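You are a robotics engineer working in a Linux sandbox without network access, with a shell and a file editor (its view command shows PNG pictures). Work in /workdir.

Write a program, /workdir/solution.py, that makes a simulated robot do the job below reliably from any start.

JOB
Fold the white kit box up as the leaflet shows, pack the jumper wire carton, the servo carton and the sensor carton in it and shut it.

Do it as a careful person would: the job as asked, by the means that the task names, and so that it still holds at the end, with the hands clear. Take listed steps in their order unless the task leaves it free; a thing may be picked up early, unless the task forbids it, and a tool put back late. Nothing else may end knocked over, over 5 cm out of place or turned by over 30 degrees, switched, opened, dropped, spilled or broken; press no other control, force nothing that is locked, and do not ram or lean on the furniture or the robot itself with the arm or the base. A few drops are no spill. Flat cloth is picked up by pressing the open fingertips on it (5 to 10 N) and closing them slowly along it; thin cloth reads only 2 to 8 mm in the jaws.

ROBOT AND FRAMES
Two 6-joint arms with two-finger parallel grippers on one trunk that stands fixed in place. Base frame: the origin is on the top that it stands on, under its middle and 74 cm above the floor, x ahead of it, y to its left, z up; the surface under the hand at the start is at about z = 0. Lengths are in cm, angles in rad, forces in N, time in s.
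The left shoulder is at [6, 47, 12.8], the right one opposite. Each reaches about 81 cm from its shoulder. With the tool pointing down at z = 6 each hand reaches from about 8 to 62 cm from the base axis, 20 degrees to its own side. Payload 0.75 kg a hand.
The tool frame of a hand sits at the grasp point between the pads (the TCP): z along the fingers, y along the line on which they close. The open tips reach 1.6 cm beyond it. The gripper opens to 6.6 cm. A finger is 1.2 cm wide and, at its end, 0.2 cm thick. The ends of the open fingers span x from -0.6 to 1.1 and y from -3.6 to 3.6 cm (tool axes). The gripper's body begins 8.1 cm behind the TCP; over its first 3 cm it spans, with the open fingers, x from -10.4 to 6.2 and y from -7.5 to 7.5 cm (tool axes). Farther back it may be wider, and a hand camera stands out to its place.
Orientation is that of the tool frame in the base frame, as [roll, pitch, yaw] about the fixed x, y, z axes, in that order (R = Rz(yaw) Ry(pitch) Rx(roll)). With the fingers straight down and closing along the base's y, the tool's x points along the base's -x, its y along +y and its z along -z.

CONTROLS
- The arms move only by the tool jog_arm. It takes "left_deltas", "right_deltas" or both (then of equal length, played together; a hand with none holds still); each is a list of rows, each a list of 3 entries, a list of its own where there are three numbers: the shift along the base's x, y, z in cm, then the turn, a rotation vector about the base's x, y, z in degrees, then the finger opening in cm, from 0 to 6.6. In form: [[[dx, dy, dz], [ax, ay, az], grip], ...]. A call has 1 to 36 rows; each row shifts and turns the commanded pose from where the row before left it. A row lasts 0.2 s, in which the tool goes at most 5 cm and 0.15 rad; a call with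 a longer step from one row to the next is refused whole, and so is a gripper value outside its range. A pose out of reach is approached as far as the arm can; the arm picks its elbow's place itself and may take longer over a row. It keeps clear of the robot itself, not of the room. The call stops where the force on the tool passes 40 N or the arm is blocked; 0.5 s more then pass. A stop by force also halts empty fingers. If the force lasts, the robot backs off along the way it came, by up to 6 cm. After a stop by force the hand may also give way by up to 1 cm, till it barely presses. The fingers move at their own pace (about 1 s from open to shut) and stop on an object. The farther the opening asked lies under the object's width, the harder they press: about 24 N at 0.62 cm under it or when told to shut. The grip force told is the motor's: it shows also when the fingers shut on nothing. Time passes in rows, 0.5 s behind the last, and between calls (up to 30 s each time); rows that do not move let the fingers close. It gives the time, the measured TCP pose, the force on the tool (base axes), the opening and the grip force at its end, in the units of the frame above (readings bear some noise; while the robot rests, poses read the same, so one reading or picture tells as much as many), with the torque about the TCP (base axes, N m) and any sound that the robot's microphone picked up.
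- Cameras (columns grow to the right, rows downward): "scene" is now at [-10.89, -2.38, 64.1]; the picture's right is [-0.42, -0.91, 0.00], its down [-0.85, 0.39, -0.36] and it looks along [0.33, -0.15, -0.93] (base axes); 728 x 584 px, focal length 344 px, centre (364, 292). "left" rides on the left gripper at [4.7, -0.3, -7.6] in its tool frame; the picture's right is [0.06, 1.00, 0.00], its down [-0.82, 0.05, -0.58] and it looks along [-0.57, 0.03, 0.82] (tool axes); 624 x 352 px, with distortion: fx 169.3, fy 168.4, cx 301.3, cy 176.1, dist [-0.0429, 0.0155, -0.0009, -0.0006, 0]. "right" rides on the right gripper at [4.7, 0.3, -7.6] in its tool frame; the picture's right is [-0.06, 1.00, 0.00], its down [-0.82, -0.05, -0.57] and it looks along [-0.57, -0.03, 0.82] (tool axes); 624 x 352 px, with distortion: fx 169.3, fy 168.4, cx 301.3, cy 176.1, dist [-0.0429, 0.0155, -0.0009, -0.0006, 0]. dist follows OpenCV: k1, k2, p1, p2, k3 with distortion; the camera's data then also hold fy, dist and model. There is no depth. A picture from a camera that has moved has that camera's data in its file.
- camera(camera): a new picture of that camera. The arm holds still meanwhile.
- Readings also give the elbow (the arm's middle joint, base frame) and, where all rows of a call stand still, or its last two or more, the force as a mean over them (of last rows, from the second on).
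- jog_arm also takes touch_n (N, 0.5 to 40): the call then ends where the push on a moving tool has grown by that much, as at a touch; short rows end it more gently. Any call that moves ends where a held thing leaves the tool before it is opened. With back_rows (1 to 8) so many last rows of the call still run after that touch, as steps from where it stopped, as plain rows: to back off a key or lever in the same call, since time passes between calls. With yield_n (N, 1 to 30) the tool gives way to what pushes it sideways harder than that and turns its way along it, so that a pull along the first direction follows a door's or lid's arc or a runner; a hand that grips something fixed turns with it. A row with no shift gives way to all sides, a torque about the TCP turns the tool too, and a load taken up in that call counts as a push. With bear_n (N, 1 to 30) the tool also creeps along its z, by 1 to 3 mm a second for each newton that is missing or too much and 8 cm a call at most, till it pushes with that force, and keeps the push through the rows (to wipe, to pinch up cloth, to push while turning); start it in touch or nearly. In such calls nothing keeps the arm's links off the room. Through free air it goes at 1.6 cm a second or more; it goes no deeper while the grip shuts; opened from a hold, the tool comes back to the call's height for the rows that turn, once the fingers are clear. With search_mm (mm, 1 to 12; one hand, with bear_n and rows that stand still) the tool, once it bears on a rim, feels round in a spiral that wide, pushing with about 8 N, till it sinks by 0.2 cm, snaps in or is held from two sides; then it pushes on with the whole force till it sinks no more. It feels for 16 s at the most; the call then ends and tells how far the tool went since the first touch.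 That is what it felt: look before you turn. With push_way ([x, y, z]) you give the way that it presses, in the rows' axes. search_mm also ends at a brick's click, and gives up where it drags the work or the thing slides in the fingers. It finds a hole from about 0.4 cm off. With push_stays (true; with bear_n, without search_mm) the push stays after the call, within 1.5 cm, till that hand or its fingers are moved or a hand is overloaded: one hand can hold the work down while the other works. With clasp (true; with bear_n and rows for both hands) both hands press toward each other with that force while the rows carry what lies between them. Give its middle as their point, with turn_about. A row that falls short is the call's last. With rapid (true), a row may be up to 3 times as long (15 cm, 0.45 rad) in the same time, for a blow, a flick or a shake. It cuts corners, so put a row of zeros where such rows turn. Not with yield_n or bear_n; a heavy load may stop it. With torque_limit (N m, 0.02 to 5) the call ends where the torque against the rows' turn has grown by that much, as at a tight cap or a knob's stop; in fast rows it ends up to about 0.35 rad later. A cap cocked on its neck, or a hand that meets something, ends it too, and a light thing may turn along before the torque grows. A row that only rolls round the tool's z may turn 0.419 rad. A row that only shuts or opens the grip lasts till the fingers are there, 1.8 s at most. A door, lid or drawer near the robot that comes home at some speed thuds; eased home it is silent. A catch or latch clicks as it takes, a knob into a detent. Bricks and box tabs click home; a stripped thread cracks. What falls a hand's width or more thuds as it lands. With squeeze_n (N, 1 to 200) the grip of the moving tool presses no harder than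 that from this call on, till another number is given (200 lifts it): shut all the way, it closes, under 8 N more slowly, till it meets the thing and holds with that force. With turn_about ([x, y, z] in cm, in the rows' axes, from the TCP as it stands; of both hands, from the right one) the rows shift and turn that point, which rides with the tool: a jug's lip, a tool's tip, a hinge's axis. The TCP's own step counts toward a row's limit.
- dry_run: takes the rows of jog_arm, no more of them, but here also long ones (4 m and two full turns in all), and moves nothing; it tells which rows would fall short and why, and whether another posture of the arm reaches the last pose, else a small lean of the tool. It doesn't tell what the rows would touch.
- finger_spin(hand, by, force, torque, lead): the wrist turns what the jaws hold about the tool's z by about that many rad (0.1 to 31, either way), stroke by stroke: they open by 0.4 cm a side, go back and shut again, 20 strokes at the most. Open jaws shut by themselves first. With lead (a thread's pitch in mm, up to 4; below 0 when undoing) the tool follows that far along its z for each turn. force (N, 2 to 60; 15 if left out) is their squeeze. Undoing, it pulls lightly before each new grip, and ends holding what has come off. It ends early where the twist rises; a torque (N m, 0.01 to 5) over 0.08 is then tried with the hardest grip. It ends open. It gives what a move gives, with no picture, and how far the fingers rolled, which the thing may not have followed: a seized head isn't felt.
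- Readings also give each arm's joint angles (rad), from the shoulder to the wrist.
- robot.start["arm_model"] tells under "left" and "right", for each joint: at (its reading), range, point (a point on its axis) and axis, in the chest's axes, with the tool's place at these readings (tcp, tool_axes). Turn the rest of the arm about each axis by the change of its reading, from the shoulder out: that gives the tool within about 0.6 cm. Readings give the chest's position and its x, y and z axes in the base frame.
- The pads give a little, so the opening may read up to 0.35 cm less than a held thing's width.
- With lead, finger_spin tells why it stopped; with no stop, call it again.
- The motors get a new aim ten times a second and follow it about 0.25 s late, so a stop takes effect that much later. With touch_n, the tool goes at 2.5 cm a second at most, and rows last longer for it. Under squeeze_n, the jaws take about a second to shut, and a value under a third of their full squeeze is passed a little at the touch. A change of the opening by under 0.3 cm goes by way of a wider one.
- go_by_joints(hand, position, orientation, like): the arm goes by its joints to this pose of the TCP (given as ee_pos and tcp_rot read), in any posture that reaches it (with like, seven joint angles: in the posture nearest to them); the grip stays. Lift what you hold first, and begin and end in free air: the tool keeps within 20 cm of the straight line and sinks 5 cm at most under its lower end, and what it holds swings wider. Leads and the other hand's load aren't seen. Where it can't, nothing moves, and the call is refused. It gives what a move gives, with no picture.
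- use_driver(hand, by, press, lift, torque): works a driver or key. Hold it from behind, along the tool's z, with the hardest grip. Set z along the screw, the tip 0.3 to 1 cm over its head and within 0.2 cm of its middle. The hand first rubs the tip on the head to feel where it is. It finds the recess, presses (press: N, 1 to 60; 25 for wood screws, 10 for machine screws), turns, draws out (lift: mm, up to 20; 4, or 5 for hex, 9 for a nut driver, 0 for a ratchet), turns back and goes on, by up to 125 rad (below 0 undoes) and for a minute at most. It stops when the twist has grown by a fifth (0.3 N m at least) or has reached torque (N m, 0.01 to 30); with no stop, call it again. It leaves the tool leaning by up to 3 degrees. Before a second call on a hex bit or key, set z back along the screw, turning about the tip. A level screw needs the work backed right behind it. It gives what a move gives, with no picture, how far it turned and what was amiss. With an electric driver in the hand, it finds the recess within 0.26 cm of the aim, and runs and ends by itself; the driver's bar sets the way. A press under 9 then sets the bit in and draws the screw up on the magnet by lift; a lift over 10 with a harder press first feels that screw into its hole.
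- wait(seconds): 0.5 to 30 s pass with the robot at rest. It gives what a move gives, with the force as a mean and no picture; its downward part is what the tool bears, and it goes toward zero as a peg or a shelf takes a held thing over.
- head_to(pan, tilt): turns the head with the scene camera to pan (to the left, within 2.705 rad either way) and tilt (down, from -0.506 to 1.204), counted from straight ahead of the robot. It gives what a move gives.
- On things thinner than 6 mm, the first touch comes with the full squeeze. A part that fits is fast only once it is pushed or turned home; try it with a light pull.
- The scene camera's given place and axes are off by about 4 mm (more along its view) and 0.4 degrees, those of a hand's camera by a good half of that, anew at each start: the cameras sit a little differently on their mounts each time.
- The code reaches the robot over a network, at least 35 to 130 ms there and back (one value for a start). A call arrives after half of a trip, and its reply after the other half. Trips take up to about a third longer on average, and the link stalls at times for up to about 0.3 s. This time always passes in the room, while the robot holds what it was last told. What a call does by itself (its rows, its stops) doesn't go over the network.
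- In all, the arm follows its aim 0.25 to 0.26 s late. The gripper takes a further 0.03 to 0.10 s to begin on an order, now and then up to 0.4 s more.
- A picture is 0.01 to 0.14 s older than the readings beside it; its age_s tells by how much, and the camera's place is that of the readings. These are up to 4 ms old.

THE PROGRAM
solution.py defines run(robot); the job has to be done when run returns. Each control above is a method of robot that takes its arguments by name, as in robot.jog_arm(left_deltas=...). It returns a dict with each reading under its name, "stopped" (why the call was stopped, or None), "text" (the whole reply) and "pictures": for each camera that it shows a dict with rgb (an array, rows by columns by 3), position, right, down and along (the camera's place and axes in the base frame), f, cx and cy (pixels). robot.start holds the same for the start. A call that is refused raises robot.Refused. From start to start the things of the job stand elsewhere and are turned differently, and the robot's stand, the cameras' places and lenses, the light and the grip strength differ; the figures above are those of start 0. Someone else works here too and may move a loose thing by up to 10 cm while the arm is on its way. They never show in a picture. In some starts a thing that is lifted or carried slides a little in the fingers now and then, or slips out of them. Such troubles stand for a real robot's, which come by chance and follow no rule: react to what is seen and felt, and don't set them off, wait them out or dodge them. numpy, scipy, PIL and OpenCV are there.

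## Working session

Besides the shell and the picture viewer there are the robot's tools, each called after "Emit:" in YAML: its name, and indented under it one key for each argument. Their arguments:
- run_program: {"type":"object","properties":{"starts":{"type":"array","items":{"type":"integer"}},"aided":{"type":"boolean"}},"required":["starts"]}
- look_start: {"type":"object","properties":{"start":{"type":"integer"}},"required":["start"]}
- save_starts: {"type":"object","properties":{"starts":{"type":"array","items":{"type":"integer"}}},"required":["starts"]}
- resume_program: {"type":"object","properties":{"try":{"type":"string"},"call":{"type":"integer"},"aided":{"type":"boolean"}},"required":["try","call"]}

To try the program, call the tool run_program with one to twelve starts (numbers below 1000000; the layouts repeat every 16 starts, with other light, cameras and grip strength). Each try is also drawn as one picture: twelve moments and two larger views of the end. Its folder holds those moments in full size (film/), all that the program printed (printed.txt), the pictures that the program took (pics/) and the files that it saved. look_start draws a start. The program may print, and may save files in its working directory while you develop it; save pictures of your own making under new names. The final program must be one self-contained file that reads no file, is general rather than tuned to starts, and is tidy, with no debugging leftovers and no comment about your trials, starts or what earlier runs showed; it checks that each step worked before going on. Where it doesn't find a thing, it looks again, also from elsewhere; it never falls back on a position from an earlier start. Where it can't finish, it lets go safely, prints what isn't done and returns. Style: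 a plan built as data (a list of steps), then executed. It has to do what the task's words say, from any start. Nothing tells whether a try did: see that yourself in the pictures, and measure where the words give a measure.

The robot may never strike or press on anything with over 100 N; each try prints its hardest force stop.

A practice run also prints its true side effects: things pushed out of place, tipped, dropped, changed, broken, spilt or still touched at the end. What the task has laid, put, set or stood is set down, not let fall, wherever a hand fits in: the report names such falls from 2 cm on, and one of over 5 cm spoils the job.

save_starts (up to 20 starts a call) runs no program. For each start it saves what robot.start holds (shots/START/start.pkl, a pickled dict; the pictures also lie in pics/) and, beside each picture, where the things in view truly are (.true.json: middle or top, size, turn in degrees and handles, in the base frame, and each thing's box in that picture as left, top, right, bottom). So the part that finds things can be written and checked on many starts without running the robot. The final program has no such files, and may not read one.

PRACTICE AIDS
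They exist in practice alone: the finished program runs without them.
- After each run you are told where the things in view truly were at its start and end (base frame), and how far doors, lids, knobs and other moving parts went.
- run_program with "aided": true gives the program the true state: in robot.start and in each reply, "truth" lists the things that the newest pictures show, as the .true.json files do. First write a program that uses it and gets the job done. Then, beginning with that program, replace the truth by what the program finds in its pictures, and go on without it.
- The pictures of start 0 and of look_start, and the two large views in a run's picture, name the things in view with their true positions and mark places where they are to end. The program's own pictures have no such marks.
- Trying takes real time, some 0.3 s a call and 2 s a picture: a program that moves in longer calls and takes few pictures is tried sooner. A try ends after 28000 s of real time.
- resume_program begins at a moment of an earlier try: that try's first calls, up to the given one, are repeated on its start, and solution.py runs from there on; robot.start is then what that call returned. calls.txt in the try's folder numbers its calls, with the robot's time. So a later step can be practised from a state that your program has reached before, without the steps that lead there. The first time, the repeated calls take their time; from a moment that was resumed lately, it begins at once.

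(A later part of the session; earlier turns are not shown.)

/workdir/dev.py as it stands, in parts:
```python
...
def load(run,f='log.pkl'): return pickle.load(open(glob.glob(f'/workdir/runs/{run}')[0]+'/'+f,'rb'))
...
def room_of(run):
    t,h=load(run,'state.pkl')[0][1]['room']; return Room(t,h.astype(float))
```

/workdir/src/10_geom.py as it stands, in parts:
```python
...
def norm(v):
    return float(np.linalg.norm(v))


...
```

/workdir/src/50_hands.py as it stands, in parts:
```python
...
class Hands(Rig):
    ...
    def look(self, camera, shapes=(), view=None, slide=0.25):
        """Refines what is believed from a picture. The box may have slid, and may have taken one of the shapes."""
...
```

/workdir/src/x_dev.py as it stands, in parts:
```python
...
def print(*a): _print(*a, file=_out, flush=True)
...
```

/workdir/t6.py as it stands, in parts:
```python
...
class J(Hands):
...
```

```bash
cd /workdir && cat src/30_room* src/25_belief*; cat exp/s2.py; cat last
```

```text
# ---------------------------------------------------------------- room for the hands

FINGER = np.array([[(-0.3, 0, 0.9), (1.0, 0.4, 1.63)], [(-0.7, 0.1, 0), (1.15, 0.9, 0.9)],
                   [(-1.6, 0.15, -2.3), (1.9, 1.9, 0)], [(-2.7, 0.35, -7.6), (3, 2.7, -2.3)]])
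BODY = np.array([[(-3, -7.5, -10.1), (3, 7.5, -7.6)], [(3, -2, -9.8), (6.2, 2, -7.3)],
                 [(-10.5, -2.3, -14.8), (-3, 2.3, -9.7)], [(-3.3, -3.7, -22), (3.3, 3.7, -10.1)]])
TRUNK = [(vec(0, 0, z), 5.3) for z in (0, 1.5)] + [(vec(-0.35 * max(0, z - 9), 0, z), 3.2) for z in range(4, 50, 2)]
BASE = np.array([[(-10, -7, 0), (10, 7, 3)], [(-7, -10, 0), (7, 10, 3)], [(-19, -6, 0), (0, 6, 8)],
                 [(-6, -6, 0), (6, 6, 18)]])
ARM = 4.0  # the forearm's radius
BALL = np.array([unit(way) for way in itertools.product((-1, 0, 1), repeat=3) if any(way)])
Solid = namedtuple("Solid", "p R blocks points")


def thinned(points, step=1.5):
    return points[np.unique(np.round(points / step), axis=0, return_index=True)[1]]


def edge_points(blocks, step=2.0):
    """Points along the edges of blocks, each given by its lowest and its highest corner."""
    out = []
    for low, high in blocks:
        grid = np.stack(np.meshgrid(*[np.linspace(a, b, math.ceil((b - a) / step) + 1)
                                      for a, b in zip(low, high)]), -1).reshape(-1, 3)
        out.append(grid[((grid == low) | (grid == high)).sum(1) >= 2])
    return np.vstack(out)


FINGER_POINTS, BODY_POINTS = np.vstack([edge_points(FINGER[[0, 2]], 9), edge_points(FINGER[3:], 6)]), edge_points(BODY, 3)


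def solid(p, R, blocks):
    blocks = np.array(blocks, float)
    return Solid(p, R, blocks, edge_points(blocks) @ R.T + p)


def gripper(pose, fingers=True):
    """The hand as a solid."""
    blocks, points = BODY, BODY_POINTS
    if fingers:
        one, rim = FINGER + pose.grip / 2 * Y, FINGER_POINTS + pose.grip / 2 * Y
        blocks = np.vstack([blocks, one, np.sort(one * (1, -1, 1), 1)])
        points = np.vstack([points, rim, rim * (1, -1, 1)])
    return Solid(pose.p, pose.R, blocks, points @ pose.R.T + pose.p)


def forearm(hand, pose):
    """The middles of balls that fill the forearm."""
    return np.linspace(*posture(hand, pose.p, pose.R)[1:], 10)


def ball(middle, radius):
    return middle + radius * BALL


def robot_bodies(poses):
    """The robot as clouds of points, each filling a convex part."""
    bodies = [np.vstack([ball(*a), ball(*b)]) for a, b in zip(TRUNK, TRUNK[1:])]
    for hand, pose in poses.items():
        base, _, elbow, wrist = chain(hand, joints(hand, pose.p, pose.R)).points[:4]
        bodies += [edge_points([block], 30) + base * (1, 1, 0) for block in BASE] + [gripper(pose).points]
        bodies += [np.vstack([ball(a, 5), ball(b, 5)]) for a, b in ((base, elbow), (elbow, wrist))]
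    return bodies


def distances(thing, points):
    """How far each point lies outside the solid."""
    own = ((points - thing.p) @ thing.R)[:, None]
    out = np.maximum(thing.blocks[:, 0] - own, own - thing.blocks[:, 1])
    return (np.linalg.norm(np.maximum(out, 0), axis=2) + np.minimum(out.max(2), 0)).min(1)


def apart(a, b):
    return min(distances(a, b.points).min(), distances(b, a.points).min())


def between_hands(poses):
    """The room between the two hands and their forearms."""
    a, b = (gripper(poses[hand]) for hand in HANDS)
    arm_a, arm_b = (forearm(hand, poses[hand]) for hand in HANDS)
    return min(apart(a, b), distances(a, arm_b).min() - ARM, distances(b, arm_a).min() - ARM,
               np.linalg.norm(arm_a[:, None] - arm_b, axis=2).min() - 2 * ARM)


def off_things(hand, pose, things):
    own, arm = gripper(pose), forearm(hand, pose)
    return min([min(apart(own, thing), distances(thing, arm).min() - ARM) for thing in things], default=99.0)


def panel_solids(box):
    """The box's panels that stand above the table, as solids."""
    out = []
    for name, (R, t) in box.frames.items():
        if box.corners(name)[:, 2].max() > 1:
            outline = np.array(PANELS[name].outline)
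            out.append(solid(t, R, [[(*outline.min(0), -HALF), (*outline.max(0), HALF)]]))
    return out


def panel_points(box, step=2.0):
    """Points spread over all panels."""
    clouds = []
    for name in NAMES:
        outline = np.array(PANELS[name].outline, np.float32)
        grid = itertools.product(*[np.arange(low, high, step) for low, high in zip(outline.min(0), outline.max(0))])
        inner = [(x, y, 0) for x, y in grid if cv2.pointPolygonTest(outline, (float(x), float(y)), True) > 0.8]
        clouds += [box.corners(name), box.on(name, np.vstack([RIM_AT[RIM_PANEL == NAMES.index(name)][::5], *inner]))]
    return np.vstack(clouds)


class Shifts:
    """Many ways to move something over the table: turns about a centre, each with a shift."""

    def __init__(self, centre, moves):
        self.moves = np.reshape(moves, (-1, 3))
        self.R = Rotation.from_rotvec(self.moves[:, 2:] * DEG * Z).as_matrix()
        self.t = centre + self.moves * (1, 1, 0) - self.R @ centre

    def of(self, points, which=slice(None)):
        return points @ self.R[which].transpose(0, 2, 1) + self.t[which, None]

    def undone(self, points):
        return (points - self.t[:, None]) @ self.R


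STAY = Shifts(np.zeros(3), np.zeros(3))


class Room:
    """How far each place lies from what must not be touched, and from the table's edge."""

    def __init__(self, table, heights):
        self.table, self.floor = depth(table), -depth(heights > 0)
        space = GROUND[::2, ::2, None] + np.outer(np.arange(48), Z)
        self.space = ndimage.distance_transform_edt(space[..., 2] >= heights[::2, ::2, None]) - 0.5
        for middle, radius in TRUNK:
            self.space = np.minimum(self.space, np.linalg.norm(space - middle, axis=3) - radius)
        for hand in HANDS:
            base = solid(shoulder(hand) * (1, 1, 0), np.eye(3), BASE)
            self.space = np.minimum(self.space, distances(base, space.reshape(-1, 3)).reshape(self.space.shape))

    @staticmethod
    def read(field, points):
        where = (points - CORNER)[..., :field.ndim] / (CELL if field.ndim == 2 else 1)
        return ndimage.map_coordinates(field, np.moveaxis(where, -1, 0), order=1, mode="nearest")

    def for_hand(self, hand, poses, shifts=STAY):
        """The least room round the hand on its way through the poses, for each shift. A joint near its end, or one
        that has to go the long way round, counts as want of room."""
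        least = np.full(len(shifts.t), 99.0)
        arms = [posture(hand, shifts.R @ pose.p + shifts.t, shifts.R @ pose.R) for pose in poses]
        for (q, _, _), (before, _, _) in zip(arms, arms[:1] + arms):
            least = np.min([least, 1 + 20 * spare(q), 4 * q[:, 2] - 1.7, 20 * (math.pi - np.abs(q - before).max(1))], 0)
        for pose, (_, elbow, wrist) in zip(poses, arms):
            alive, points = least > 0, gripper(pose).points
            rooms = [least[alive], self.read(self.space, shifts.of(points, alive)).min(1, initial=99),
                     self.read(self.space, np.linspace(wrist[alive], elbow[alive], 8)).min(0) - ARM]
            if points[:, 2].min() < 0.5:
                rooms.append(self.read(self.table, shifts.of(points[points[:, 2] < 0.5], alive)).min(1))
            least[alive] = np.min(rooms, 0)
        return least

    def for_box(self, box, points, shifts=STAY):
        """The least room round the points of a box, for each shift; it has to rest on the table too."""
        low = points[:, 2] < 1
        rests = [(box.corners("floor"), 2.5), (box.at([(0, 22, 0)]), -1)]
        return np.min([self.read(self.floor, shifts.of(points[low])).min(1),
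                       self.read(self.space, shifts.of(points[~low])).min(1, initial=99),
                       *(self.read(self.table, shifts.of(at)).min(1) + grace for at, grace in rests)], 0)

    def evidence(self, view):
        """For each pixel that has the bare table behind it, 1 if it shows card and -1 if it shows the table."""
        ground = view.ground(np.stack(np.meshgrid(*map(np.arange, view.size)), -1))
        bare = (self.read(self.table, ground) > 0.7) & (self.read(self.floor, ground) > 1)
        return view.card_or_wood(view.smooth) * (bare & (np.linalg.norm(ground - view.p, axis=2) < 3 * view.p[2] + 5))


def carton_solid(name, lying):
    size = CARTONS[name].size
    return solid(lying.p, turn(Z, lying.yaw), [[-size / 2 * (1, 1, 0), size / 2 * (1, 1, 2)]])

# ---------------------------------------------------------------- what is believed

def finger_rim(gap):
    """Points on the fingers' edges as the hand's camera sees them, the way along each edge and a point inside."""
    tip_a, tip_b = vec(-0.14, -0.01, 1.61), vec(0.89, 0, 1.65)
    edges = [(tip_a, tip_b), (tip_a, tip_a + (-1.09, 0.31, -3)), (tip_b, tip_b + (0.53, 1.56, -3))]
    rows = [np.array([a + u * (b - a), a + (u + 0.02) * (b - a), (0.4, 0.3, 1.0)]) + gap / 2 * Y
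            for a, b in edges for u in np.linspace(0.2, 0.8, 7)]
    return np.concatenate([rows, np.array(rows) * (1, -1, 1)]).transpose(1, 0, 2)


class Belief:
    """The box's place and creases and the errors of joints and cameras, as one Kalman filter fed by edges."""

    KEYS = ["x", "y", "yaw"] + FOLDS
    BOX = slice(0, 17)
    JOINTS = {"left": slice(17, 23), "right": slice(23, 29)}
    MOUNT = {"left": slice(29, 35), "right": slice(35, 41), "scene": slice(41, 47)}
    SHAKE = [0.06] * 3 + [0.25] * 3  # how far a hand's camera may be off in a single picture

    def __init__(self, start):
        mount = [0.17, 0.17, 0.28, 0.25, 0.25, 0.25]
        self.x = np.zeros(47)
        self.P = np.diag(np.r_[[0.01] * 17, [1.5] * 12, mount * 2, 0.4, 0.4, 0.6, 0.4, 0.4, 0.4] ** 2)
        self.mounts = {}
        for hand in HANDS:
            p, R = read_pose(start, hand)
            picture = start["pictures"][hand]
            self.mounts[hand] = (R.T @ (picture["position"] - p), R.T @ camera_axes(picture))

    @property
    def box(self):
        return self.box_of(self.x)

    @staticmethod
    def box_of(x):
        return Box(*x[:3], dict(zip(FOLDS, x[3:17])))

    def errors(self, hand):
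        return self.x[self.JOINTS[hand]] * DEG

    def doubt(self, key):
        i = self.KEYS.index(key)
        return math.sqrt(self.P[i, i])

    def expect(self, key, value, doubt):
        """Forgets what was known of a crease or of the box's place, and starts from this value."""
        i = self.KEYS.index(key)
        self.P[i, :] = self.P[:, i] = 0
        self.x[i], self.P[i, i] = value, doubt ** 2

    def loosen(self, doubts):
        for key, doubt in doubts.items():
            i = self.KEYS.index(key)
            self.P[i, i] += doubt ** 2

    def touch(self, arm, point, height):
        """Takes in that a point of the tool, in its own axes, rests at this height."""
        links = chain(arm.hand, arm.q + self.errors(arm.hand))
        at, H = links.p + links.R @ point, np.zeros(47)
        H[self.JOINTS[arm.hand]] = levers(links, at)[2] * DEG
        if abs(height - at[2]) < 0.6:
            gain = self.P @ H / (H @ self.P @ H + 0.05 ** 2)
            self.x, self.P = self.x + gain * (height - at[2]), self.P - np.outer(gain, H @ self.P)

    def place_camera(self, view, camera, arm, x):
        """Puts the view's camera where x has it. Gives the tool's chain and the twist of the camera for each unknown."""
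        p, R = view.told
        links, moves = None, np.zeros((len(x), 6))
        if arm:
            offset, tilt = self.mounts[camera]
            links = chain(camera, arm.q + x[self.JOINTS[camera]] * DEG)
            links = links._replace(p=links.p + links.R @ x[47:50], R=links.R @ rotmat(x[50:] * DEG))
            p, R = links.p + links.R @ offset, links.R @ tilt
            moves[self.JOINTS[camera]] = [twist(a, at) for a, at in zip(links.axes, links.points)]
            moves[47:] = twists(links.R, links.p)
        off = x[self.MOUNT[camera]]
        view.p, view.R = p + R @ off[:3], R @ rotmat(off[3:] * DEG)
        moves[self.MOUNT[camera]] = twists(view.R, view.p)
        return links, moves

    def view(self, camera, picture, arm=None):
        view = View(picture)
        self.place_camera(view, camera, arm, np.r_[self.x, np.zeros(6)])
        return view

    def see(self, camera, view, arm=None):
        """Fits all that is believed to the edges in a view. Gives, for each panel, how many of its edge points
        were found in place and how many should show."""
        prior, P = np.r_[self.x, np.zeros(6)], np.diag(np.r_[np.zeros(47), self.SHAKE] ** 2)
        P[:47, :47] = self.P
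        x, after, weight = prior.copy(), P, np.linalg.inv(P)

        def measure(x, panel, own, rim):
            """The points' places and how each moves across the camera's view for each unknown."""
            links, moves = self.place_camera(view, camera, arm, x)
            box = self.box_of(x)
            R, t = (np.array(part)[panel] for part in zip(*box.frames.values()))
            points = np.vstack([np.einsum("nij,nj->ni", R, own) + t] + ([rim @ links.R.T + links.p] if len(rim) else []))
            moves = -moves
            moves[self.BOX] = box.twists()
            acts = np.zeros((len(points), len(x)))
            acts[:len(own)] = 1
            acts[:len(own), 3:17] = CARRIES[panel]
            acts[:, self.MOUNT[camera]] = 1
            return points, moves, acts

        def jacobian(points, out, moves, acts):
            slopes = view.slopes(points, out)
            return np.c_[slopes, np.cross(points, slopes)] @ moves.T * acts

        for limit in (40, 24, 14, 8, 5, 3):
            links, _ = self.place_camera(view, camera, arm, x)
            panel, own, uv, out = silhouette(view, self.box_of(x))
            rim = np.zeros((0, 3))
            if links:
                rim, onward, inward = finger_rim(arm.gap)
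                tips, onward, inward = (view.pixels(q @ links.R.T + links.p) for q in (rim, onward, inward))
                ways = (onward - tips)[:, ::-1] * (1, -1)
                ways *= np.sign(((tips - inward) * ways).sum(1, keepdims=True)) / np.linalg.norm(ways, axis=1)[:, None]
                uv, out = np.vstack([uv, tips]), np.vstack([out, ways])
            if not len(own):
                return Sight(view, dict.fromkeys(NAMES, 0), dict.fromkeys(NAMES, 0), uv, np.zeros(len(uv), bool))
            points, moves, acts = measure(x, panel, own, rim)
            J = jacobian(points, out, moves, acts)
            reach = np.clip(3 * np.sqrt(((J @ P) * J).sum(1)), 3, limit)
            off, found = np.zeros(len(uv)), np.zeros(len(uv), bool)
            for part, fits in ((slice(0, len(own)), card_on_table), (slice(len(own), None), finger_on_card)):
                if len(uv[part]):
                    off[part], found[part] = find_edges(view, uv[part], out[part], math.ceil(reach[part].max()), fits)
            found &= np.abs(off) <= reach
            goal = uv + off[:, None] * out
            for k in range(3):
                points, moves, acts = measure(x, panel, own, rim)
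                J, miss = jacobian(points, out, moves, acts), ((goal - view.pixels(points)) * out).sum(1)
                scale = np.maximum(0.6, reach / (2 + 2 * k))
                w = found / (1 + (miss / scale) ** 2) ** 2 / (3 * scale) ** 2
                after = np.linalg.inv(J.T @ (w[:, None] * J) + weight)
                x = x + after @ (J.T @ (w * miss) + weight @ (prior - x))
        good = found & (np.abs(((goal - view.pixels(measure(x, panel, own, rim)[0])) * out).sum(1)) < 1.3)
        self.x, self.P = x[:47], (after + after.T)[:47, :47] / 2
        counts = [np.bincount(which, minlength=len(NAMES)) for which in (panel[good[:len(own)]], panel)]
        return Sight(view, *(dict(zip(NAMES, count)) for count in counts), uv, good)


Sight = namedtuple("Sight", "view found shown uv good")


def read_pose(reading, hand):
    return (np.array(reading[hand + "_ee_pos"], float),
            Rotation.from_euler("xyz", reading[hand + "_tcp_rot"]).as_matrix())


def trial(job, step, way, P):
    hand, out, s = way.hand, step.out, step.s
    name = job.site.name("side", s)
    def ax(roll): return slant(way.yaw, s * (P["lean"] + roll), 0)
    axes = ax(0)
    def pose(point, roll=0): return job.site.pose(point + (sole(axes) - HALF) * Z, ax(roll), OPEN, out)
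    def edge(a): return swing(way.hinge, out, a, step.width)
    def rec(tag):
        P[tag] = dict(tip=(job.fingertip(hand, out) - edge(0)) * (s, 1, 1), F=job.arms[hand].force @ job.site.R * (s, 1, 1), a=job.true.get(name), box=(job.true.get("x"), job.true.get("y")), tilt=job.tilt,
                      htip=job.fingertip(other(hand)) * (s, 1, 1), hF=job.arms[other(hand)].force @ job.site.R * (s, 1, 1), q=job.arms[hand].q.copy(), t=job.reply["time_s"], R=job.site.R.T @ job.pose(hand).R)
    if job.true.get(name, 0) > 0.15:
        flat = pose(edge(0) - 0.8 * out + 0.3 * Z)
        job.stroke(hand, lifted(flat, 2), lifted(flat, 0.6), flat, flat, push=-4 * Z, step=0.8); job.stroke(hand, lifted(flat, 2))
    job.hover(hand, pose(edge(0) + 0.55 * out), 2)
    job.stroke(hand, *[pose(edge(0) + 0.55 * out + z * Z) for z in (1, 0.3, 0, 0)], push=-2 * Z)
    down = job.pose(hand); rec("touch")
    job.belief.touch(job.arms[hand], (job.site.at(job.fingertip(hand, out)) - down.p) @ down.R, sole(axes) - 0.05)
    w = job.site.R @ out
    job.stroke(hand, *[pose(edge(0) - 0.1 * out)] * 3, push=-P["pre"] * w - 2 * Z); rec("mid")
    if P["down"]: job.bear(hand, -P["down"] * Z)
    rec("pressed")
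    sunk = (job.fingertip(hand, out) - edge(0)) @ out
    job.stroke(hand, *[pose(edge(a) + sunk * out, P["roll"] * a / 11) for a in P["arc"]], push=-P["pre"] * w, step=1.2); rec("up")
    job.stroke(hand, *[pose(edge(11) + sunk * out, P["roll"])] * 4, push=-3 * w); rec("held")
    job.stroke(hand, pose(edge(9) + 1.2 * out, P["roll"] / 2), pose(edge(20) + 1.2 * out), step=1.5)
    job.belief.loosen({"x": 0.2, "y": 0.2, "yaw": 0.7})
def probe(job, rng):
    out = []
    while len(out) < 36:
        hand = HANDS[len(out) % 2]; aim = job.arms[hand].aim; trunk = len(out) % 3 == 0
        R = slant(rng.uniform(0, 360), *rng.uniform(-30, 30, 2) * rng.choice([0, 0.5, 1.3])); z = rng.choice([0.5, 0.5, 3, 8]); grip = float(rng.choice([0, 6.6]))
        c = np.zeros(3) if trunk else shoulder(hand) * (1, 1, 0)
        way = turn(Z, rng.uniform(-10, 100) * (-SIDE[hand] if trunk else SIDE[hand])) @ X
        path = [Pose(c + r * way + z * Z - R @ TIP, R, grip) for r in np.linspace(32, 6, 32)]
        path = list(itertools.takewhile(lambda p: spare(joints(hand, p.p, p.R)) > 0.03, path))
        if len(path) < 8 or job.room.for_hand(hand, path[-1:])[0] > 1.5 or job.room.for_hand(hand, path[:1])[0] < 1: continue
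        full = [lifted(path[0], 12)] + path
        rows = [[(b.p - a.p).tolist(), (rotvec(b.R @ a.R.T) / DEG).tolist(), grip] for a, b in zip([aim] + full, full)]
        try: text = job.robot.dry_run(**{hand + "_deltas": rows})["text"]
        except job.robot.Refused as e: text = "REF " + str(e)
        out.append((hand, [tuple(p) for p in full], text))
    pickle.dump(out, open("probe.pkl", "wb"))
def _run(robot):
    job = Job(robot); job.begin(); rng = np.random.default_rng(int(abs(job.box.centre[1]) * 1000)); T = []; globals()["MAXT"] = 99
    pick = lambda *a: a[rng.integers(len(a))]
    probe(job, rng)
    steps = PLAN[0]; t0 = job.reply["time_s"]
    for block in range(6):
        try:
            step, (way,) = job.make_room([steps[block % 2]])
            job.press(other(way.hand), way.held, step.out); along = np.cross(Z, step.out)
            way.hinge = way.hinge + along * ((job.fingertip(other(way.hand)) - way.hinge) @ along)
            for k in range(16):
                P = dict(block=block, s=step.s, hand=way.hand, lean=pick(4.5, 7), pre=pick(7, 10), down=pick(0, 7, 14), roll=pick(0, 9, 18), arc=pick((2, 5, 11), (0.7, 2, 5, 11)))
                trial(job, step, way, P); T.append(P); pickle.dump(T, open("trials.pkl", "wb"))
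                if job.true.get(job.site.name("side", step.s), 0) > 4 or job.reply["time_s"] > 520: print("bent"); break
        except Trouble as t: print("trouble", t); job.show("tr", *HANDS); print([a.q for a in job.arms.values()])
        if job.reply["time_s"] > 480: break
        job.clear_hands(); job.locate()
#!/bin/bash
# ./last [start] [grep -v pattern]
n=${RUN:-$(ls /workdir/runs | tail -1 | cut -c1-3)}
for d in /workdir/runs/${n}_start${1:-*}; do echo "== $d"; cut -c1-${W:-170} $d/out.txt | grep -Ev "${2:-^XXX}" | tail -${T:-200}; done
```

```bash
cd /workdir && grep -h '^   !' runs/069*/out.txt runs/07[01]*/out.txt | sed 's/[0-9.]\+/N/g' | sort | uniq -c | sort -rn | head -12; grep -h 'look#' runs/069*/out.txt | python3 -c "
import sys,re,numpy as np
R={}
for l in sys.stdin:
    m=re.search(r'look#\d+ (\w) (\d+)/(\d+) bad=([\d.]+)',l); R.setdefault(m[1]=='s',[]).append((int(m[2])/max(1,int(m[3])),float(m[4]),int(m[3])))
for k,v in R.items():
    v=np.array(v); print(k,len(v),np.percentile(v[:,0],[0,1,3,10,50]).round(2),np.percentile(v[:,1],[50,90,97,99,100]),np.percentile(v[:,2],[0,1,3,10,50]))
"; grep -h 'look#' runs/069*/out.txt | grep -E ' (f|b)[rl][+-]' | cut -c1-130 | head -40; cat src/22_cartons.py; sed -n 1,200p src/28_survey.py | head -110
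```

```text
      7    ! N ['stopped in row N (left hand): the held thing left the tool; the commanded pose is now the measured one']
      6    ! N ["left hand out of reach, approached as far as the arm can: row N (row N: the arm would meet the robot's body; s"]
      5    ! N ['stopped in row N (left hand): the force on the tool passed its limit at N N (the readings are from after the ']
      4    ! N ['stopped in row N (right hand): the held thing left the tool; the commanded pose is now the measured one']
      4    ! N ['stopped in row N (right hand): the force on the tool passed its limit at N N (the readings are from after the']
      3    ! N ['heard: click, click']
      2    ! N ['stopped in row N (left hand): the force on the tool passed its limit at N N (the readings are from after the']
      2    ! N ["right hand out of reach, approached as far as the arm can: row N (row N: the arm would meet the robot's body; "]
      2    ! N ["left hand out of reach, approached as far as the arm can: row N (row N: the arm would meet the robot's body;"]
      1    ! N ['stopped in row N (right hand): the force on the tool passed its limit at N N (the readings are from after th']
      1    ! N ["right hand out of reach, approached as far as the arm can: row N (row N: the arm would meet the robot's body"]
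False 403 [0.   0.07 0.08 0.13 0.35] [0.01 0.08 0.13 0.17 0.5 ] [ 82.   107.02 112.24 162.   230.  ]
True 103 [0.33 0.37 0.44 0.54 0.74] [0.01   0.05   0.07   0.0898 0.09  ] [341.  396.1 402.  404.  455. ]
   look#150 s 208/473 bad=0.01 d=[-0.2 -0.   0.2] err(-0.08,0.14,0.4) br+5 Sr-12
   look#152 r 59/198 bad=0.04 d=[-0.   0.   0.1] err(-0.11,0.15,0.5) br+5 Sr-12
   look#157 s 333/477 bad=0.01 d=[ 0.2 -0.1 -0.3] err(-0.12,0.18,0.1) br+5 Sr-8
   look#159 l 68/245 bad=0.01 d=[ 0.1 -0.   0.1] err(-0.04,0.14,0.2) br+5 Sr-8
   look#163 r 106/194 bad=0.00 d=[-0.1 -0.1  0. ] err(-0.08,0.23,0.2) br+5 Sr-5
   look#172 r 73/249 bad=0.00 d=[-0.3 -0.1 -0.4] err(-0.13,0.26,-0.2) br+5 Sr-5
   look#183 s 378/523 bad=0.01 d=[-0.   0.2 -0.1] err(-0.14,0.19,-0.3) br+4 Sr-5
   look#185 l 25/362 bad=0.01 d=[ 0.  -0.1  0.1] err(-0.13,0.11,-0.2) br+4 Sr-5
   look#189 r 162/414 bad=0.02 d=[-0.  -0.1 -0.4] err(-0.16,0.31,0.4) br+7 Sr-4
   look#191 r 153/427 bad=0.02 d=[-0.  -0.  -0.1] err(-0.17,0.28,0.3) br+7 Sr-4
   look#223 r 47/103 bad=0.02 d=[0.1 0.1 0.2] err(-0.13,0.21,0.2) fl-24
   look#225 r 33/82 bad=0.03 d=[0.  0.  0.1] err(-0.10,0.21,0.3) fl-24
   look#338 l 95/401 bad=0.01 d=[-0.1  0.2  0. ] err(0.12,-0.46,0.5) Sr+6 br-6
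   look#340 l 90/407 bad=0.01 d=[-0.   0.  -0.1] err(0.09,-0.43,0.4) Sr+6 br-6
   look#386 r 60/112 bad=0.01 d=[ 0.1 -0.3  0.2] err(0.19,-0.38,0.2) fl-19
   look#391 s 383/483 bad=0.01 d=[ 0.   0.2 -0. ] err(0.24,-0.22,0.2) Sl-23 fl+4
   look#393 l 63/289 bad=0.01 d=[ 0.1 -0.  -0.1] err(0.31,-0.25,0.1) Sl-23 fl+4
   look#398 r 49/126 bad=0.13 d=[ 0.1 -0.3  0.1] err(0.19,-0.31,0.2) Sl-23 fl-24
   look#401 r 45/105 bad=0.12 d=[ 0.  -0.1  0. ] err(0.21,-0.42,0.2) Sl-23 fl-24
   look#151 s 272/505 bad=0.01 d=[0.4 0.1 1.2] err(0.41,-0.05,0.1) Sr-7 fr+24
   look#153 l 36/374 bad=0.03 d=[-0.1 -0.   0.4] err(0.32,-0.10,0.4) Sr-7 fr+24
   look#156 r 101/384 bad=0.01 d=[-0.1 -0.1  0. ] err(0.20,0.07,-0.6) Sr-6 fr+24
   look#158 r 117/379 bad=0.01 d=[ 0. -0.  0.] err(0.21,0.17,-0.5) Sr-6 fr+24
   look#167 s 264/464 bad=0.01 d=[ 0.2 -0.1  0.3] err(0.44,-0.09,-0.2) Sr-6 fr+25
   look#169 r 71/210 bad=0.00 d=[ 0.2  0.1 -0.2] err(0.60,-0.03,-0.4) Sr-4 fr+24
   look#174 s 247/462 bad=0.01 d=[ 0.2 -0.1 -0. ] err(0.42,-0.01,-0.3) fr+25
   look#176 l 26/311 bad=0.04 d=[-0.  -0.   0.1] err(0.39,-0.04,-0.1) fr+25
   look#179 r 141/404 bad=0.01 d=[ 0.  -0.2 -0.4] err(0.33,-0.06,-0.6) fr+25
   look#181 r 156/405 bad=0.01 d=[-0.  -0.  -0.1] err(0.31,-0.10,-0.6) fr+25
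   look#190 s 242/454 bad=0.02 d=[-0.1  0.2 -0. ] err(0.36,-0.06,-0.6) fr+25
   look#192 r 119/226 bad=0.01 d=[0.1 0.1 0.1] err(0.49,0.05,-0.5) fr+25
   look#197 s 356/458 bad=0.02 d=[0.1 0.4 0.2] err(0.36,0.07,-0.4) fr+25
   look#199 l 76/280 bad=0.05 d=[-0.1 -0.2  0.1] err(0.27,-0.18,-0.3) fr+25
   look#214 s 319/423 bad=0.02 d=[ 0.1 -0.1 -0.1] err(0.36,-0.01,-0.3) Sr-12 fr+25
   look#216 l 65/294 bad=0.06 d=[-0.  -0.2 -0. ] err(0.34,-0.19,-0.4) Sr-12 fr+25
   look#220 r 106/353 bad=0.04 d=[-0.1 -0.1  0.1] err(0.27,-0.17,-0.3) Sr-12 fr+37
   look#222 r 83/313 bad=0.02 d=[-0.   0.1  0.1] err(0.23,-0.11,-0.2) Sr-12 fr+37
   look#189 l 151/411 bad=0.01 d=[ 0.1  0.1 -0.6] err(-0.05,-0.66,-1.1) Sr+6 br-5
   look#191 l 122/413 bad=0.01 d=[ 0.  0. -0.] err(-0.03,-0.66,-1.1) Sr+6 br-5
   look#206 r 150/442 bad=0.03 d=[-0.1  0.   0.1] err(-0.19,-0.42,-0.6) fl-4

# ---------------------------------------------------------------- the cartons

Carton = namedtuple("Carton", "size coloured")
Lying = namedtuple("Lying", "p yaw")
CARTONS = {
    "jumper wire carton": Carton(vec(9.6, 4.2, 1.8), lambda r, g, b: (b > 1.55 * r + 4) & (b > 1.15 * g)),
    "servo carton": Carton(vec(5.8, 4.0, 2.0), lambda r, g, b: (r > 1.5 * g) & (r > 3.3 * b + 15)),
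    "sensor carton": Carton(vec(6.2, 4.4, 2.0), lambda r, g, b: (g > 1.4 * r + 4) & (g > 1.2 * b)),
}
STRIPE = 0.29  # the share of a carton's width that is white


def find_carton(view, name, base=0.0):
    """Where the carton lies whose coloured top shows whole, or None."""
    size, coloured = CARTONS[name]
    top, best = base + size[2], (0.9, None)
    count, blobs, stats, _ = cv2.connectedComponentsWithStats(coloured(*view.smooth.transpose(2, 0, 1)).astype(np.uint8))
    for k in np.flatnonzero(stats[1:, cv2.CC_STAT_AREA] > 40) + 1:
        rows, columns = np.nonzero(blobs == k)
        light = view.smooth[rows, columns].max(1)
        uv = np.c_[columns, rows][light > 0.76 * np.percentile(light, 70)]
        points = view.ground(uv.astype(float), top)
        middle, (length, width), yaw = cv2.minAreaRect(points[:, :2].astype(np.float32))
        if width > length:
            length, width, yaw = width, length, yaw + 90
        middle, across = vec(*middle, top), turn(Z, yaw) @ Y
        grain = norm(middle - view.p) / view.f
        beside = middle + np.outer((1, -1), across * size[1] / 2)[:, None] + np.outer((-0.4, 0.4), np.cross(Z, across) * size[0])
        white = view.colours(view.pixels(beside)).min(2).mean(1)
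        miss = abs(length + grain - size[0]) + abs(width + grain - (1 - STRIPE) * size[1])
        if miss < best[0]:
            best = (miss, Lying(middle + across * np.sign(white[0] - white[1]) * STRIPE * size[1] / 2 - size[2] * Z, yaw))
    return best[1]

# ---------------------------------------------------------------- the table from above

CELL = 0.5
CORNER = vec(-35, -75, 0)
GROUND = CORNER + CELL * np.stack(np.meshgrid(np.arange(220), np.arange(300), [0], indexing="ij"), -1)[:, :, 0]
WORK = vec(15, 0, 0)  # about the middle of where the hands work
LEAFLET_LEAN, LEAFLET_HEIGHT, THING_HEIGHT = 25, 27, 15


def cells(points):
    """Column and row of points in the map, as OpenCV takes them."""
    return np.round((points - CORNER)[..., 1::-1] / CELL).astype(np.int32)


def painted(outlines, grown=0.0):
    """The map of what lies within so far of any of the outlines."""
    mask = np.zeros(GROUND.shape[:2], np.uint8)
    for outline in outlines:
        cv2.fillPoly(mask, [cells(outline)], 1)
    return depth(mask) > -grown


def depth(mask):
    """How far each cell lies inside the mask; outside it, below zero."""
    inside, outside = (cv2.distanceTransform(part.astype(np.uint8), cv2.DIST_L2, 0) for part in (mask > 0, mask == 0))
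    return np.clip(CELL * (inside - outside) - CELL / 2 * np.sign(inside - outside), -99, 99)


def patches(mask, area):
    """The connected parts of the mask that cover so many cm², largest first."""
    _, labels, stats, _ = cv2.connectedComponentsWithStats(mask.astype(np.uint8))
    sizes = stats[1:, cv2.CC_STAT_AREA] * CELL ** 2
    return [labels == k + 1 for k in np.argsort(-sizes) if sizes[k] >= area]


def hull(points):
    return points[cv2.convexHull(points[:, :2].astype(np.float32), returnPoints=False)[:, 0]]


def cast(view, points):
    """Where on the table the camera sees these points."""
    return view.p + (points - view.p) * view.p[2] / np.maximum(view.p[2] - points[..., 2:], 5)


class Survey:
    """A picture laid flat on the table. Bodies are clouds of points that hide it."""

    def __init__(self, view, bodies):
        self.view = view
        self.seen = view.shows(GROUND) & ~painted([hull(cast(view, body)) for body in bodies], 0.5)
        votes = self.seen * view.card_or_wood(view.colours(view.pixels(GROUND)))
        self.card, self.wood = votes > 0, votes < 0

    def outlines(self, box):
        return [cast(self.view, box.corners(name)) for name in NAMES]

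    def find_box(self, box, reach, turns):
        """The place, within reach and turned by one of the turns, where the box's outline parts card from wood."""
        contrast, best = self.card.astype(np.float32) - self.wood, (-1, None)
        column, row = cells(box.centre)
        near = np.linalg.norm(GROUND - box.centre, axis=2) <= reach
        for yaw in box.yaw + np.array(turns):
            inside = depth(painted(self.outlines(Box(*box.centre[:2], yaw, box.folds))))
            rim = np.pad(np.sign(inside) * (np.abs(inside) < 1.5), 80)[row:row + 161, column:column + 161]
            score = cv2.filter2D(contrast, -1, rim / np.abs(rim).sum(), borderType=cv2.BORDER_CONSTANT) * near
            at = np.unravel_index(np.argmax(score), score.shape)
            if score[at] > best[0]:
                best = (score[at], (*(box.centre + GROUND[at] - GROUND[row, column])[:2], yaw))
        return best

    def table(self):
        wood = depth(self.wood) > 1
        corners = cv2.boxPoints(cv2.minAreaRect(GROUND[patches(depth(wood) > -12, 0)[0] & wood][:, :2].astype(np.float32)))
        return painted([np.c_[corners, np.zeros(4)]], 1.0)

    def heights(self, table, known):
        """How high the things stand that are on the table but not within the known outlines."""
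        strange = (depth(table) > 1.5) & self.seen & ~self.wood & ~painted(known, 1.0)
        strange = depth(depth(strange) > 2) > -2
        height = np.zeros(table.shape)
        for board in patches(strange & self.card, 150)[:1]:
            height = self.leaning_board(GROUND[board])
            strange &= ~painted([hull(GROUND[board])], 2.0)
        return np.maximum(height, THING_HEIGHT * (sum(patches(strange, 25)) > 0))

    def leaning_board(self, points):
        """The heights of the leaflet, which shows at these points and leans away from its foot."""
        def on_foot(away):
            back = points @ away
            return (back < np.percentile(back, 0.3) + 1).sum()

        away = max((turn(Z, a) @ X * np.sign(points[:, 0].mean() - WORK[0]) for a in range(-40, 41)), key=on_foot)
        foot, way = np.percentile(points @ away, 0.3), np.cross(Z, away)
        middle = np.median(points[points @ away < foot + 1] @ way)
        along, back = GROUND @ way - middle, GROUND @ away - foot
        bare = along[(depth(self.wood) > 0.5) & (np.abs(back - 2.5) < 0.5)]
        within = (along > bare[bare < 0].max(initial=-42)) & (along < bare[bare > 0].min(initial=42))
        return within * (back > -0.3) * (back < 20) * np.clip(1.5 + back / math.tan(LEAFLET_LEAN * DEG), 0, LEAFLET_HEIGHT)
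```

```bash
cd /workdir && for f in runs/06[6-9]*/out.txt; do echo $f $(grep -E '^#' $f | grep -oE ' (Sr|Sl|fr|fl|br|bl)=-?[0-9]+' | grep -vE '=(1[0-9][0-9])' | tr -d '\n' | cut -c1-230); done; cat dev.py | head -60; cat t6.py
```

```text
runs/066_start13/out.txt
runs/067_start13/out.txt
runs/067_start14/out.txt
runs/067_start15/out.txt
runs/067_start2/out.txt
runs/067_start3/out.txt
runs/067_start4/out.txt
runs/068_start11/out.txt
runs/068_start13/out.txt Sr=50 Sr=21 Sr=55 fr=-3 br=-3 fr=-5 br=-5 fr=-7 br=-7 Sr=87 fr=-13 br=-13 Sr=89 Sr=87 Sl=4 Sl=16 Sr=89 Sr=87 Sl=68 bl=-16 fl=-17 bl=-30 fl=-30 bl=-41 fl=-41 bl=-50 fl=-50 Sl=94 bl=-37 fl=-37 Sl=91 Sl=89 bl=90 Sr=47 fr=-4 br=-4
runs/068_start4/out.txt
runs/068_start7/out.txt Sr=3 Sr=61 fr=-3 br=-3 fr=-8 br=-8 fr=-13 br=-13 fr=-17 br=-17 Sr=93 fr=-33 br=-33 Sr=90 Sl=64 fl=-6 bl=-6 fl=-13 bl=-12 fl=-16 bl=-16 fl=-19 bl=-19 Sl=88 br=91 Sl=73 bl=-12 Sl=75 bl=-14 bl=-17
runs/069_start0/out.txt
runs/069_start1/out.txt Sr=2 Sr=92 br=-20 fr=-20 br=-32 fr=-32 br=-38 fr=-38 br=-44 fr=-45 br=-50 fr=-50 br=-37 Sr=94 fr=-37 Sr=91 Sr=87 Sl=90 bl=-13 fl=-13 bl=-25 fl=-25 bl=-31 fl=-31 bl=-39 fl=-39 bl=-50 fl=-50 bl=-39 Sl=94 fl=-39 br=-31 Sr=83 Sr=90 b
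runs/069_start11/out.txt Sl=3 Sl=90 fl=-11 bl=-11 fl=-17 bl=-17 fl=-24 bl=-24 fl=-30 bl=-30 fl=-40 bl=-40 fl=-65 bl=-65 Sl=96 fl=-44 bl=-44 Sl=96 Sl=96 Sl=91 Sl=87
runs/069_start13/out.txt Sr=73 fr=-8 br=-8 fr=-14 br=-14 fr=-18 br=-18 fr=-23 br=-23 fr=-29 br=-29 fr=-38 br=-38 fr=-68 br=-67 Sr=96 fr=-45 br=-45 Sr=90 Sl=97 bl=-18 fl=-18 bl=-36 fl=-36 bl=-48 fl=-48 Sl=93 bl=-35 fl=-35 Sl=90 bl=90 br=-49 br=91 fr=90 Sl
runs/069_start4/out.txt Sl=3 Sl=88 fl=-13 bl=-13 fl=-23 bl=-23 fl=-30 bl=-30 fl=-36 bl=-36 fl=-48 bl=-48 Sl=96 fl=-43 bl=-43 Sl=91 Sl=96 Sr=86 fr=-13 br=-13 fr=-23 br=-23 fr=-27 br=-27 fr=-29 br=-29 fr=-34 br=-34 Sr=91 fr=-28 br=-28 bl=-41 Sl=90 bl=91 S
runs/069_start7/out.txt Sr=89 fr=-12 br=-12 fr=-20 br=-20 fr=-26 br=-26 fr=-30 br=-30 fr=-39 br=-39 fr=-57 br=-57 Sr=96 fr=-44 br=-44 Sr=90 Sr=88 Sl=89 fl=-13 bl=-13 fl=-25 bl=-25 fl=-30 bl=-30 fl=-37 bl=-37 fl=-48 bl=-48 Sl=95 fl=-40 bl=-40 Sl=90 br=-4
import pickle,sys,glob,json,time
exec("".join(l for f in sorted(glob.glob('/workdir/src/[0-9][0-9]_*.py')) for l in open(f) if not l.endswith("# REAL\n")))
np.set_printoptions(precision=2,suppress=True,linewidth=200)
SHORT={'front':'F','top':'T','inner':'I','back':'B','lid':'L','flap':'P','right side':'Sr','left side':'Sl','right front ear':'fr','left front ear':'fl','right back ear':'br','left back ear':'bl','right wing':'Wr','left wing':'Wl'}
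def sheet(ims,cols,name='pics/a.png',scale=1):
    h=max(i.shape[0] for i in ims); w=max(i.shape[1] for i in ims); rows=-(-len(ims)//cols)
    S=np.zeros((h*rows,w*cols,3),np.uint8)
    for k,i in enumerate(ims): S[k//cols*h:k//cols*h+i.shape[0],k%cols*w:k%cols*w+i.shape[1]]=i
    cv2.imwrite('/workdir/'+name,cv2.resize(S,None,fx=scale,fy=scale,interpolation=cv2.INTER_AREA if scale<1 else cv2.INTER_CUBIC)[...,::-1])
def load(run,f='log.pkl'): return pickle.load(open(glob.glob(f'/workdir/runs/{run}')[0]+'/'+f,'rb'))
def start(s): return pickle.load(open(f'/workdir/shots/{s}/start.pkl','rb'))
def replay(L,after=False):
    """belief, view and arm of a logged picture"""
    B=Belief.__new__(Belief); B.x=(L.get('x1',L['x']) if after else L['x']).copy(); B.P=L['P'].astype(float); B.mounts=L['mounts']
    arm=Arm(L['cam'],L['r']) if L['cam']!='scene' else None
    return B,B.view(L['cam'],{**L['pic'],'rgb':cv2.imdecode(L['pic']['rgb'],1)},arm),arm
def wire(view,box,col=(0,255,0),im=None):
    im=view.rgb.copy() if im is None else im
    for n in NAMES:
        c=box.corners(n); P=np.vstack([np.linspace(a,b,20) for a,b in zip(c,np.roll(c,-1,0))]); ok=view.local(P)[:,2]>1; uv=np.clip(view.pixels(P),-3000,3000).astype(int)
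        for k in range(len(P)-1):
            if ok[k] and ok[k+1]: cv2.line(im,tuple(map(int,uv[k])),tuple(map(int,uv[k+1])),col,1)
    return im
def pic(L,after=True):
    B,v,_=replay(L,after); im=wire(v,B.box); cv2.putText(im,f"#{L['n']}",(5,20),0,0.6,(255,255,0),2); return im
def pics(run,ns,cols=2,scale=1):
    log=load(run); sheet([pic(min(log,key=lambda L:abs(L['n']-n))) for n in ns],cols,scale=scale)
def errs(B,T,lim=3):
    e={k:(B.x[B.KEYS.index(k)]-v+180)%360-180 for k,v in T.items()}
    return "(%.2f,%.2f,%.1f) "%tuple(e.get(k,0) for k in("x","y","yaw"))+" ".join(f"{SHORT[k]}{v:+.0f}" for k,v in e.items() if k in FOLDS and abs(v)>lim)
def room_of(run):
    t,h=load(run,'state.pkl')[0][1]['room']; return Room(t,h.astype(float))
from dev import *
class J(Hands):
    def __init__(s,L,room): s.belief,s.v,arm=replay(L); s.arms={L['cam']:arm} if arm else {}; s.room=room
    def say(s,*a): print(*a)
    def sighted(s,S,votes): c=votes[S.view.cover(s.box)]; s.txt=f"{sum(S.found.values())}/{sum(S.shown.values())} bad={(c<0).sum()/(1+np.abs(c).sum()):.2f}"
def test(run,n,shapes=(),loosen={},slide=0.25):
    L=min(load(run),key=lambda L:abs(L['n']-n)); j=J(L,room_of(run)); j.belief.loosen(loosen); e0=errs(j.belief,L['true']); t=time.time(); j.look(L['cam'],shapes,j.v,slide)
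    print(run,L['n'],L['cam'],e0,'->',errs(j.belief,L['true']),j.txt,'%.1fs'%(time.time()-t)); return wire(j.v,j.box)
if __name__=="__main__":
    S=[{'right side':a} for a in (0,20,40,52,64,76)]
    test('068_start13',44,slide=.4); test('068_start13',54,slide=.4); test('068_start13',64,slide=.4); test('068_start13',61,S,slide=.4); test('068_start13',71,S,slide=.4); test('068_start13',81,S,slide=.4)
    test('068_start13',92,loosen={'right front ear':10,'right back ear':10},slide=.5); test('068_start13',215,loosen={'right back ear':10}); test('068_start13',136,slide=.4)
    test('068_start7',54,S,slide=.4);test('068_start7',97,loosen={'left front ear':10,'left back ear':10},slide=.5); test('068_start7',119,loosen={'left back ear':10}); test('068_start7',131,loosen={'left back ear':15,'left side':15},slide=.5)
```

```bash
cd /workdir && ls runs/069_start1 | head -20; grep -h 'look#' runs/069*/out.txt | grep -E 'bad=0.(1[5-9]|[2-9])' | cut -c1-120; cat > t7.py <<'E'
from t6 import *
rng=np.random.default_rng(0); out=[]
for run in ('069_start1','069_start7','069_start4'):
    log=[L for L in load(run) if L['cam']!='scene']; room=room_of(run)
    for L in log[6::5]:
        d=rng.choice([1.5,3,6,10]); a=rng.uniform(0,6.3); j=J(L,room); x0=L['x1'].copy(); j.belief.x[:2]+=d*np.cos(a),d*np.sin(a); j.belief.x[2]+=rng.normal()*d
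        j.look(L['cam'],(),j.v); e=norm(j.belief.x[:2]-x0[:2])
        f,b=j.txt.split(' bad='); out.append((d,e,eval(f) if not f.endswith('/0') else 0,float(b)))
o=np.array(sorted(out))
for d in (1.5,3,6,10): print(d,' '.join('%.1f/%.2f/%.2f'%tuple(r[1:]) for r in o[o[:,0]==d]))
E
OMP_NUM_THREADS=1 python3 t7.py; sed -n 1,141p src/20_view.py | grep -n "def " 
```

```text
calls.txt
film
film.png
log.pkl
out.txt
pics
printed.txt
solution.py
state.pkl
   look#308 l 66/241 bad=0.16 d=[0.1 0.2 0.3] err(-0.35,0.12,0.3) T+4
   look#353 l 118/214 bad=0.18 d=[ 0.  -0.1  0.3] err(-0.15,0.08,0.1) I-3 T+4
   look#164 r 17/210 bad=0.15 d=[ 0.   0.  -0.1] err(-2.66,1.12,3.0) 
   look#174 r 22/212 bad=0.15 d=[-0.  -0.  -0.1] err(-2.67,1.06,2.8) 
   look#301 l 67/239 bad=0.21 d=[-0.1  0.1 -0. ] err(0.26,-0.26,-0.5) 
   look#342 r 108/204 bad=0.17 d=[-0.  -0.1 -0. ] err(0.37,-0.17,-0.2) I-4 T+5
   look#301 r 66/236 bad=0.50 d=[ 0.  -0.  -0.2] err(-0.15,-0.32,-0.1) 
   look#496 l 71/117 bad=0.24 d=[-0.1  0.5 -0.1] err(-0.51,0.33,0.1) T-11 I+11 B+7 L-6
   look#514 l 78/112 bad=0.17 d=[-0.1  0.1  0.1] err(-0.42,0.03,-0.2) T-11 I+11 B+7 L-7
4:def camera_axes(picture):
8:def colour_cast(rgb):
19:    def __init__(self, picture):
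33:    def local(self, points):
36:    def pixels(self, points):
40:    def shows(self, points, margin=3):
44:    def rays(self, uv):
47:    def ground(self, uv, z=0.0):
52:    def slopes(self, points, ways):
57:    def colours(self, uv):
61:    def card_or_wood(self, rgb):
65:    def cover(self, box):
77:def behind(box, eye, points, before=None):
94:def silhouette(view, box):
111:def find_edges(view, uv, out, reach, fits):
127:def is_card(rgb):
131:def is_table(rgb):
135:def card_on_table(inside, outside):
139:def finger_on_card(inside, outside):Traceback (most recent call last):
  File "/workdir/t7.py", line 6, in <module>
    d=rng.choice([1.5,3,6,10]); a=rng.uniform(0,6.3); j=J(L,room); x0=L['x1'].copy(); j.belief.x[:2]+=d*np.cos(a),d*np.sin(a); j.belief.x[2]+=rng.normal()*d
                                                                      ~^^^^^^
KeyError: 'x1'
```

```bash
cd /workdir && sed -i "s/if L\['cam'\]!='scene'\]/if L['cam']!='scene' and 'x1' in L]/" t7.py && OMP_NUM_THREADS=1 python3 t7.py; grep -n 'look#301' runs/069*/out.txt | cut -c1-100; sed -n 60,76p src/20_view.py; sed -n 126,141p src/20_view.py
```

```text
1.5 1.4/0.01/0.01 1.4/0.20/0.03 1.5/0.07/0.07 1.5/0.09/0.02 1.6/0.00/0.09
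3 2.7/0.05/0.01 2.7/0.15/0.29 2.8/0.01/0.00 2.8/0.02/0.01 3.0/0.00/0.01 3.0/0.12/0.03 3.0/0.05/0.04 3.0/0.15/0.14 3.0/0.21/0.02 3.1/0.01/0.13
6 5.9/0.02/0.13 5.9/0.00/0.19 5.9/0.06/0.05 5.9/0.00/0.07 5.9/0.07/0.01 6.0/0.00/0.27 6.0/0.03/0.00 6.1/0.02/0.07 6.1/0.01/0.44 6.1/0.00/0.57 6.2/0.00/0.35 6.3/0.00/0.63
10 9.9/0.02/0.66 9.9/0.00/0.07 9.9/0.00/0.03 10.0/0.01/0.00 10.0/0.01/0.74 10.0/0.00/0.00 10.0/0.00/0.01 10.0/0.01/0.35 10.0/0.00/0.07 10.0/0.05/0.34 10.0/0.01/0.11 10.0/0.01/0.01 10.1/0.00/0.33 10.1/0.00/0.17 10.1/0.00/0.19 10.1/0.00/0.64 10.1/0.00/0.01 10.2/0.00/0.24
runs/069_start1/out.txt:185:   look#301 s 196/428 bad=0.01 d=[ 0.  -0.1 -0.2] err(-0.31,0.13,0.1) T+
runs/069_start4/out.txt:198:   look#301 l 67/239 bad=0.21 d=[-0.1  0.1 -0. ] err(0.26,-0.26,-0.5) 
runs/069_start7/out.txt:191:   look#301 r 66/236 bad=0.50 d=[ 0.  -0.  -0.2] err(-0.15,-0.32,-0.1) 

    def card_or_wood(self, rgb):
        """1 for the colours of card, -1 for those of the table, else 0."""
        return np.where(is_table(rgb), -1, is_card(rgb) & (rgb[..., 2] > 0.42 * self.white))

    def cover(self, box):
        """Which pixels show the box's white faces."""
        mask = np.zeros(self.rgb.shape[:2], np.uint8)
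        cuts = [(name, shell[np.abs(shell[:, 0]) > 14], 0) for name, shell in SHELLS.items()]
        for name, shell, white in [(*face, 1) for face in SHELLS.items()] + cuts:
            points = box.on(name, shell)
            uv = self.pixels(points[self.local(points)[:, 2] > 1])
            if len(uv) > 2:
                cv2.fillConvexPoly(mask, cv2.convexHull(np.round(4 * uv.clip(-3000, 3000)).astype(np.int32)), white, shift=2)
        return mask > 0



def is_card(rgb):
    return (rgb[..., 2] > 0.76 * rgb[..., 0]) & (rgb[..., 2] > 45)


def is_table(rgb):
    return (rgb[..., 0] > 1.2 * rgb[..., 2] + 2) & (rgb[..., 0] > 28)


def card_on_table(inside, outside):
    return is_card(inside) & is_table(outside) & (inside[..., 2] > 1.35 * outside[..., 2])


def finger_on_card(inside, outside):
    return is_card(outside) & (outside[..., 2] > 1.7 * inside[..., 2]) & (inside[..., 0] < 1.25 * inside[..., 2] + 3)
```

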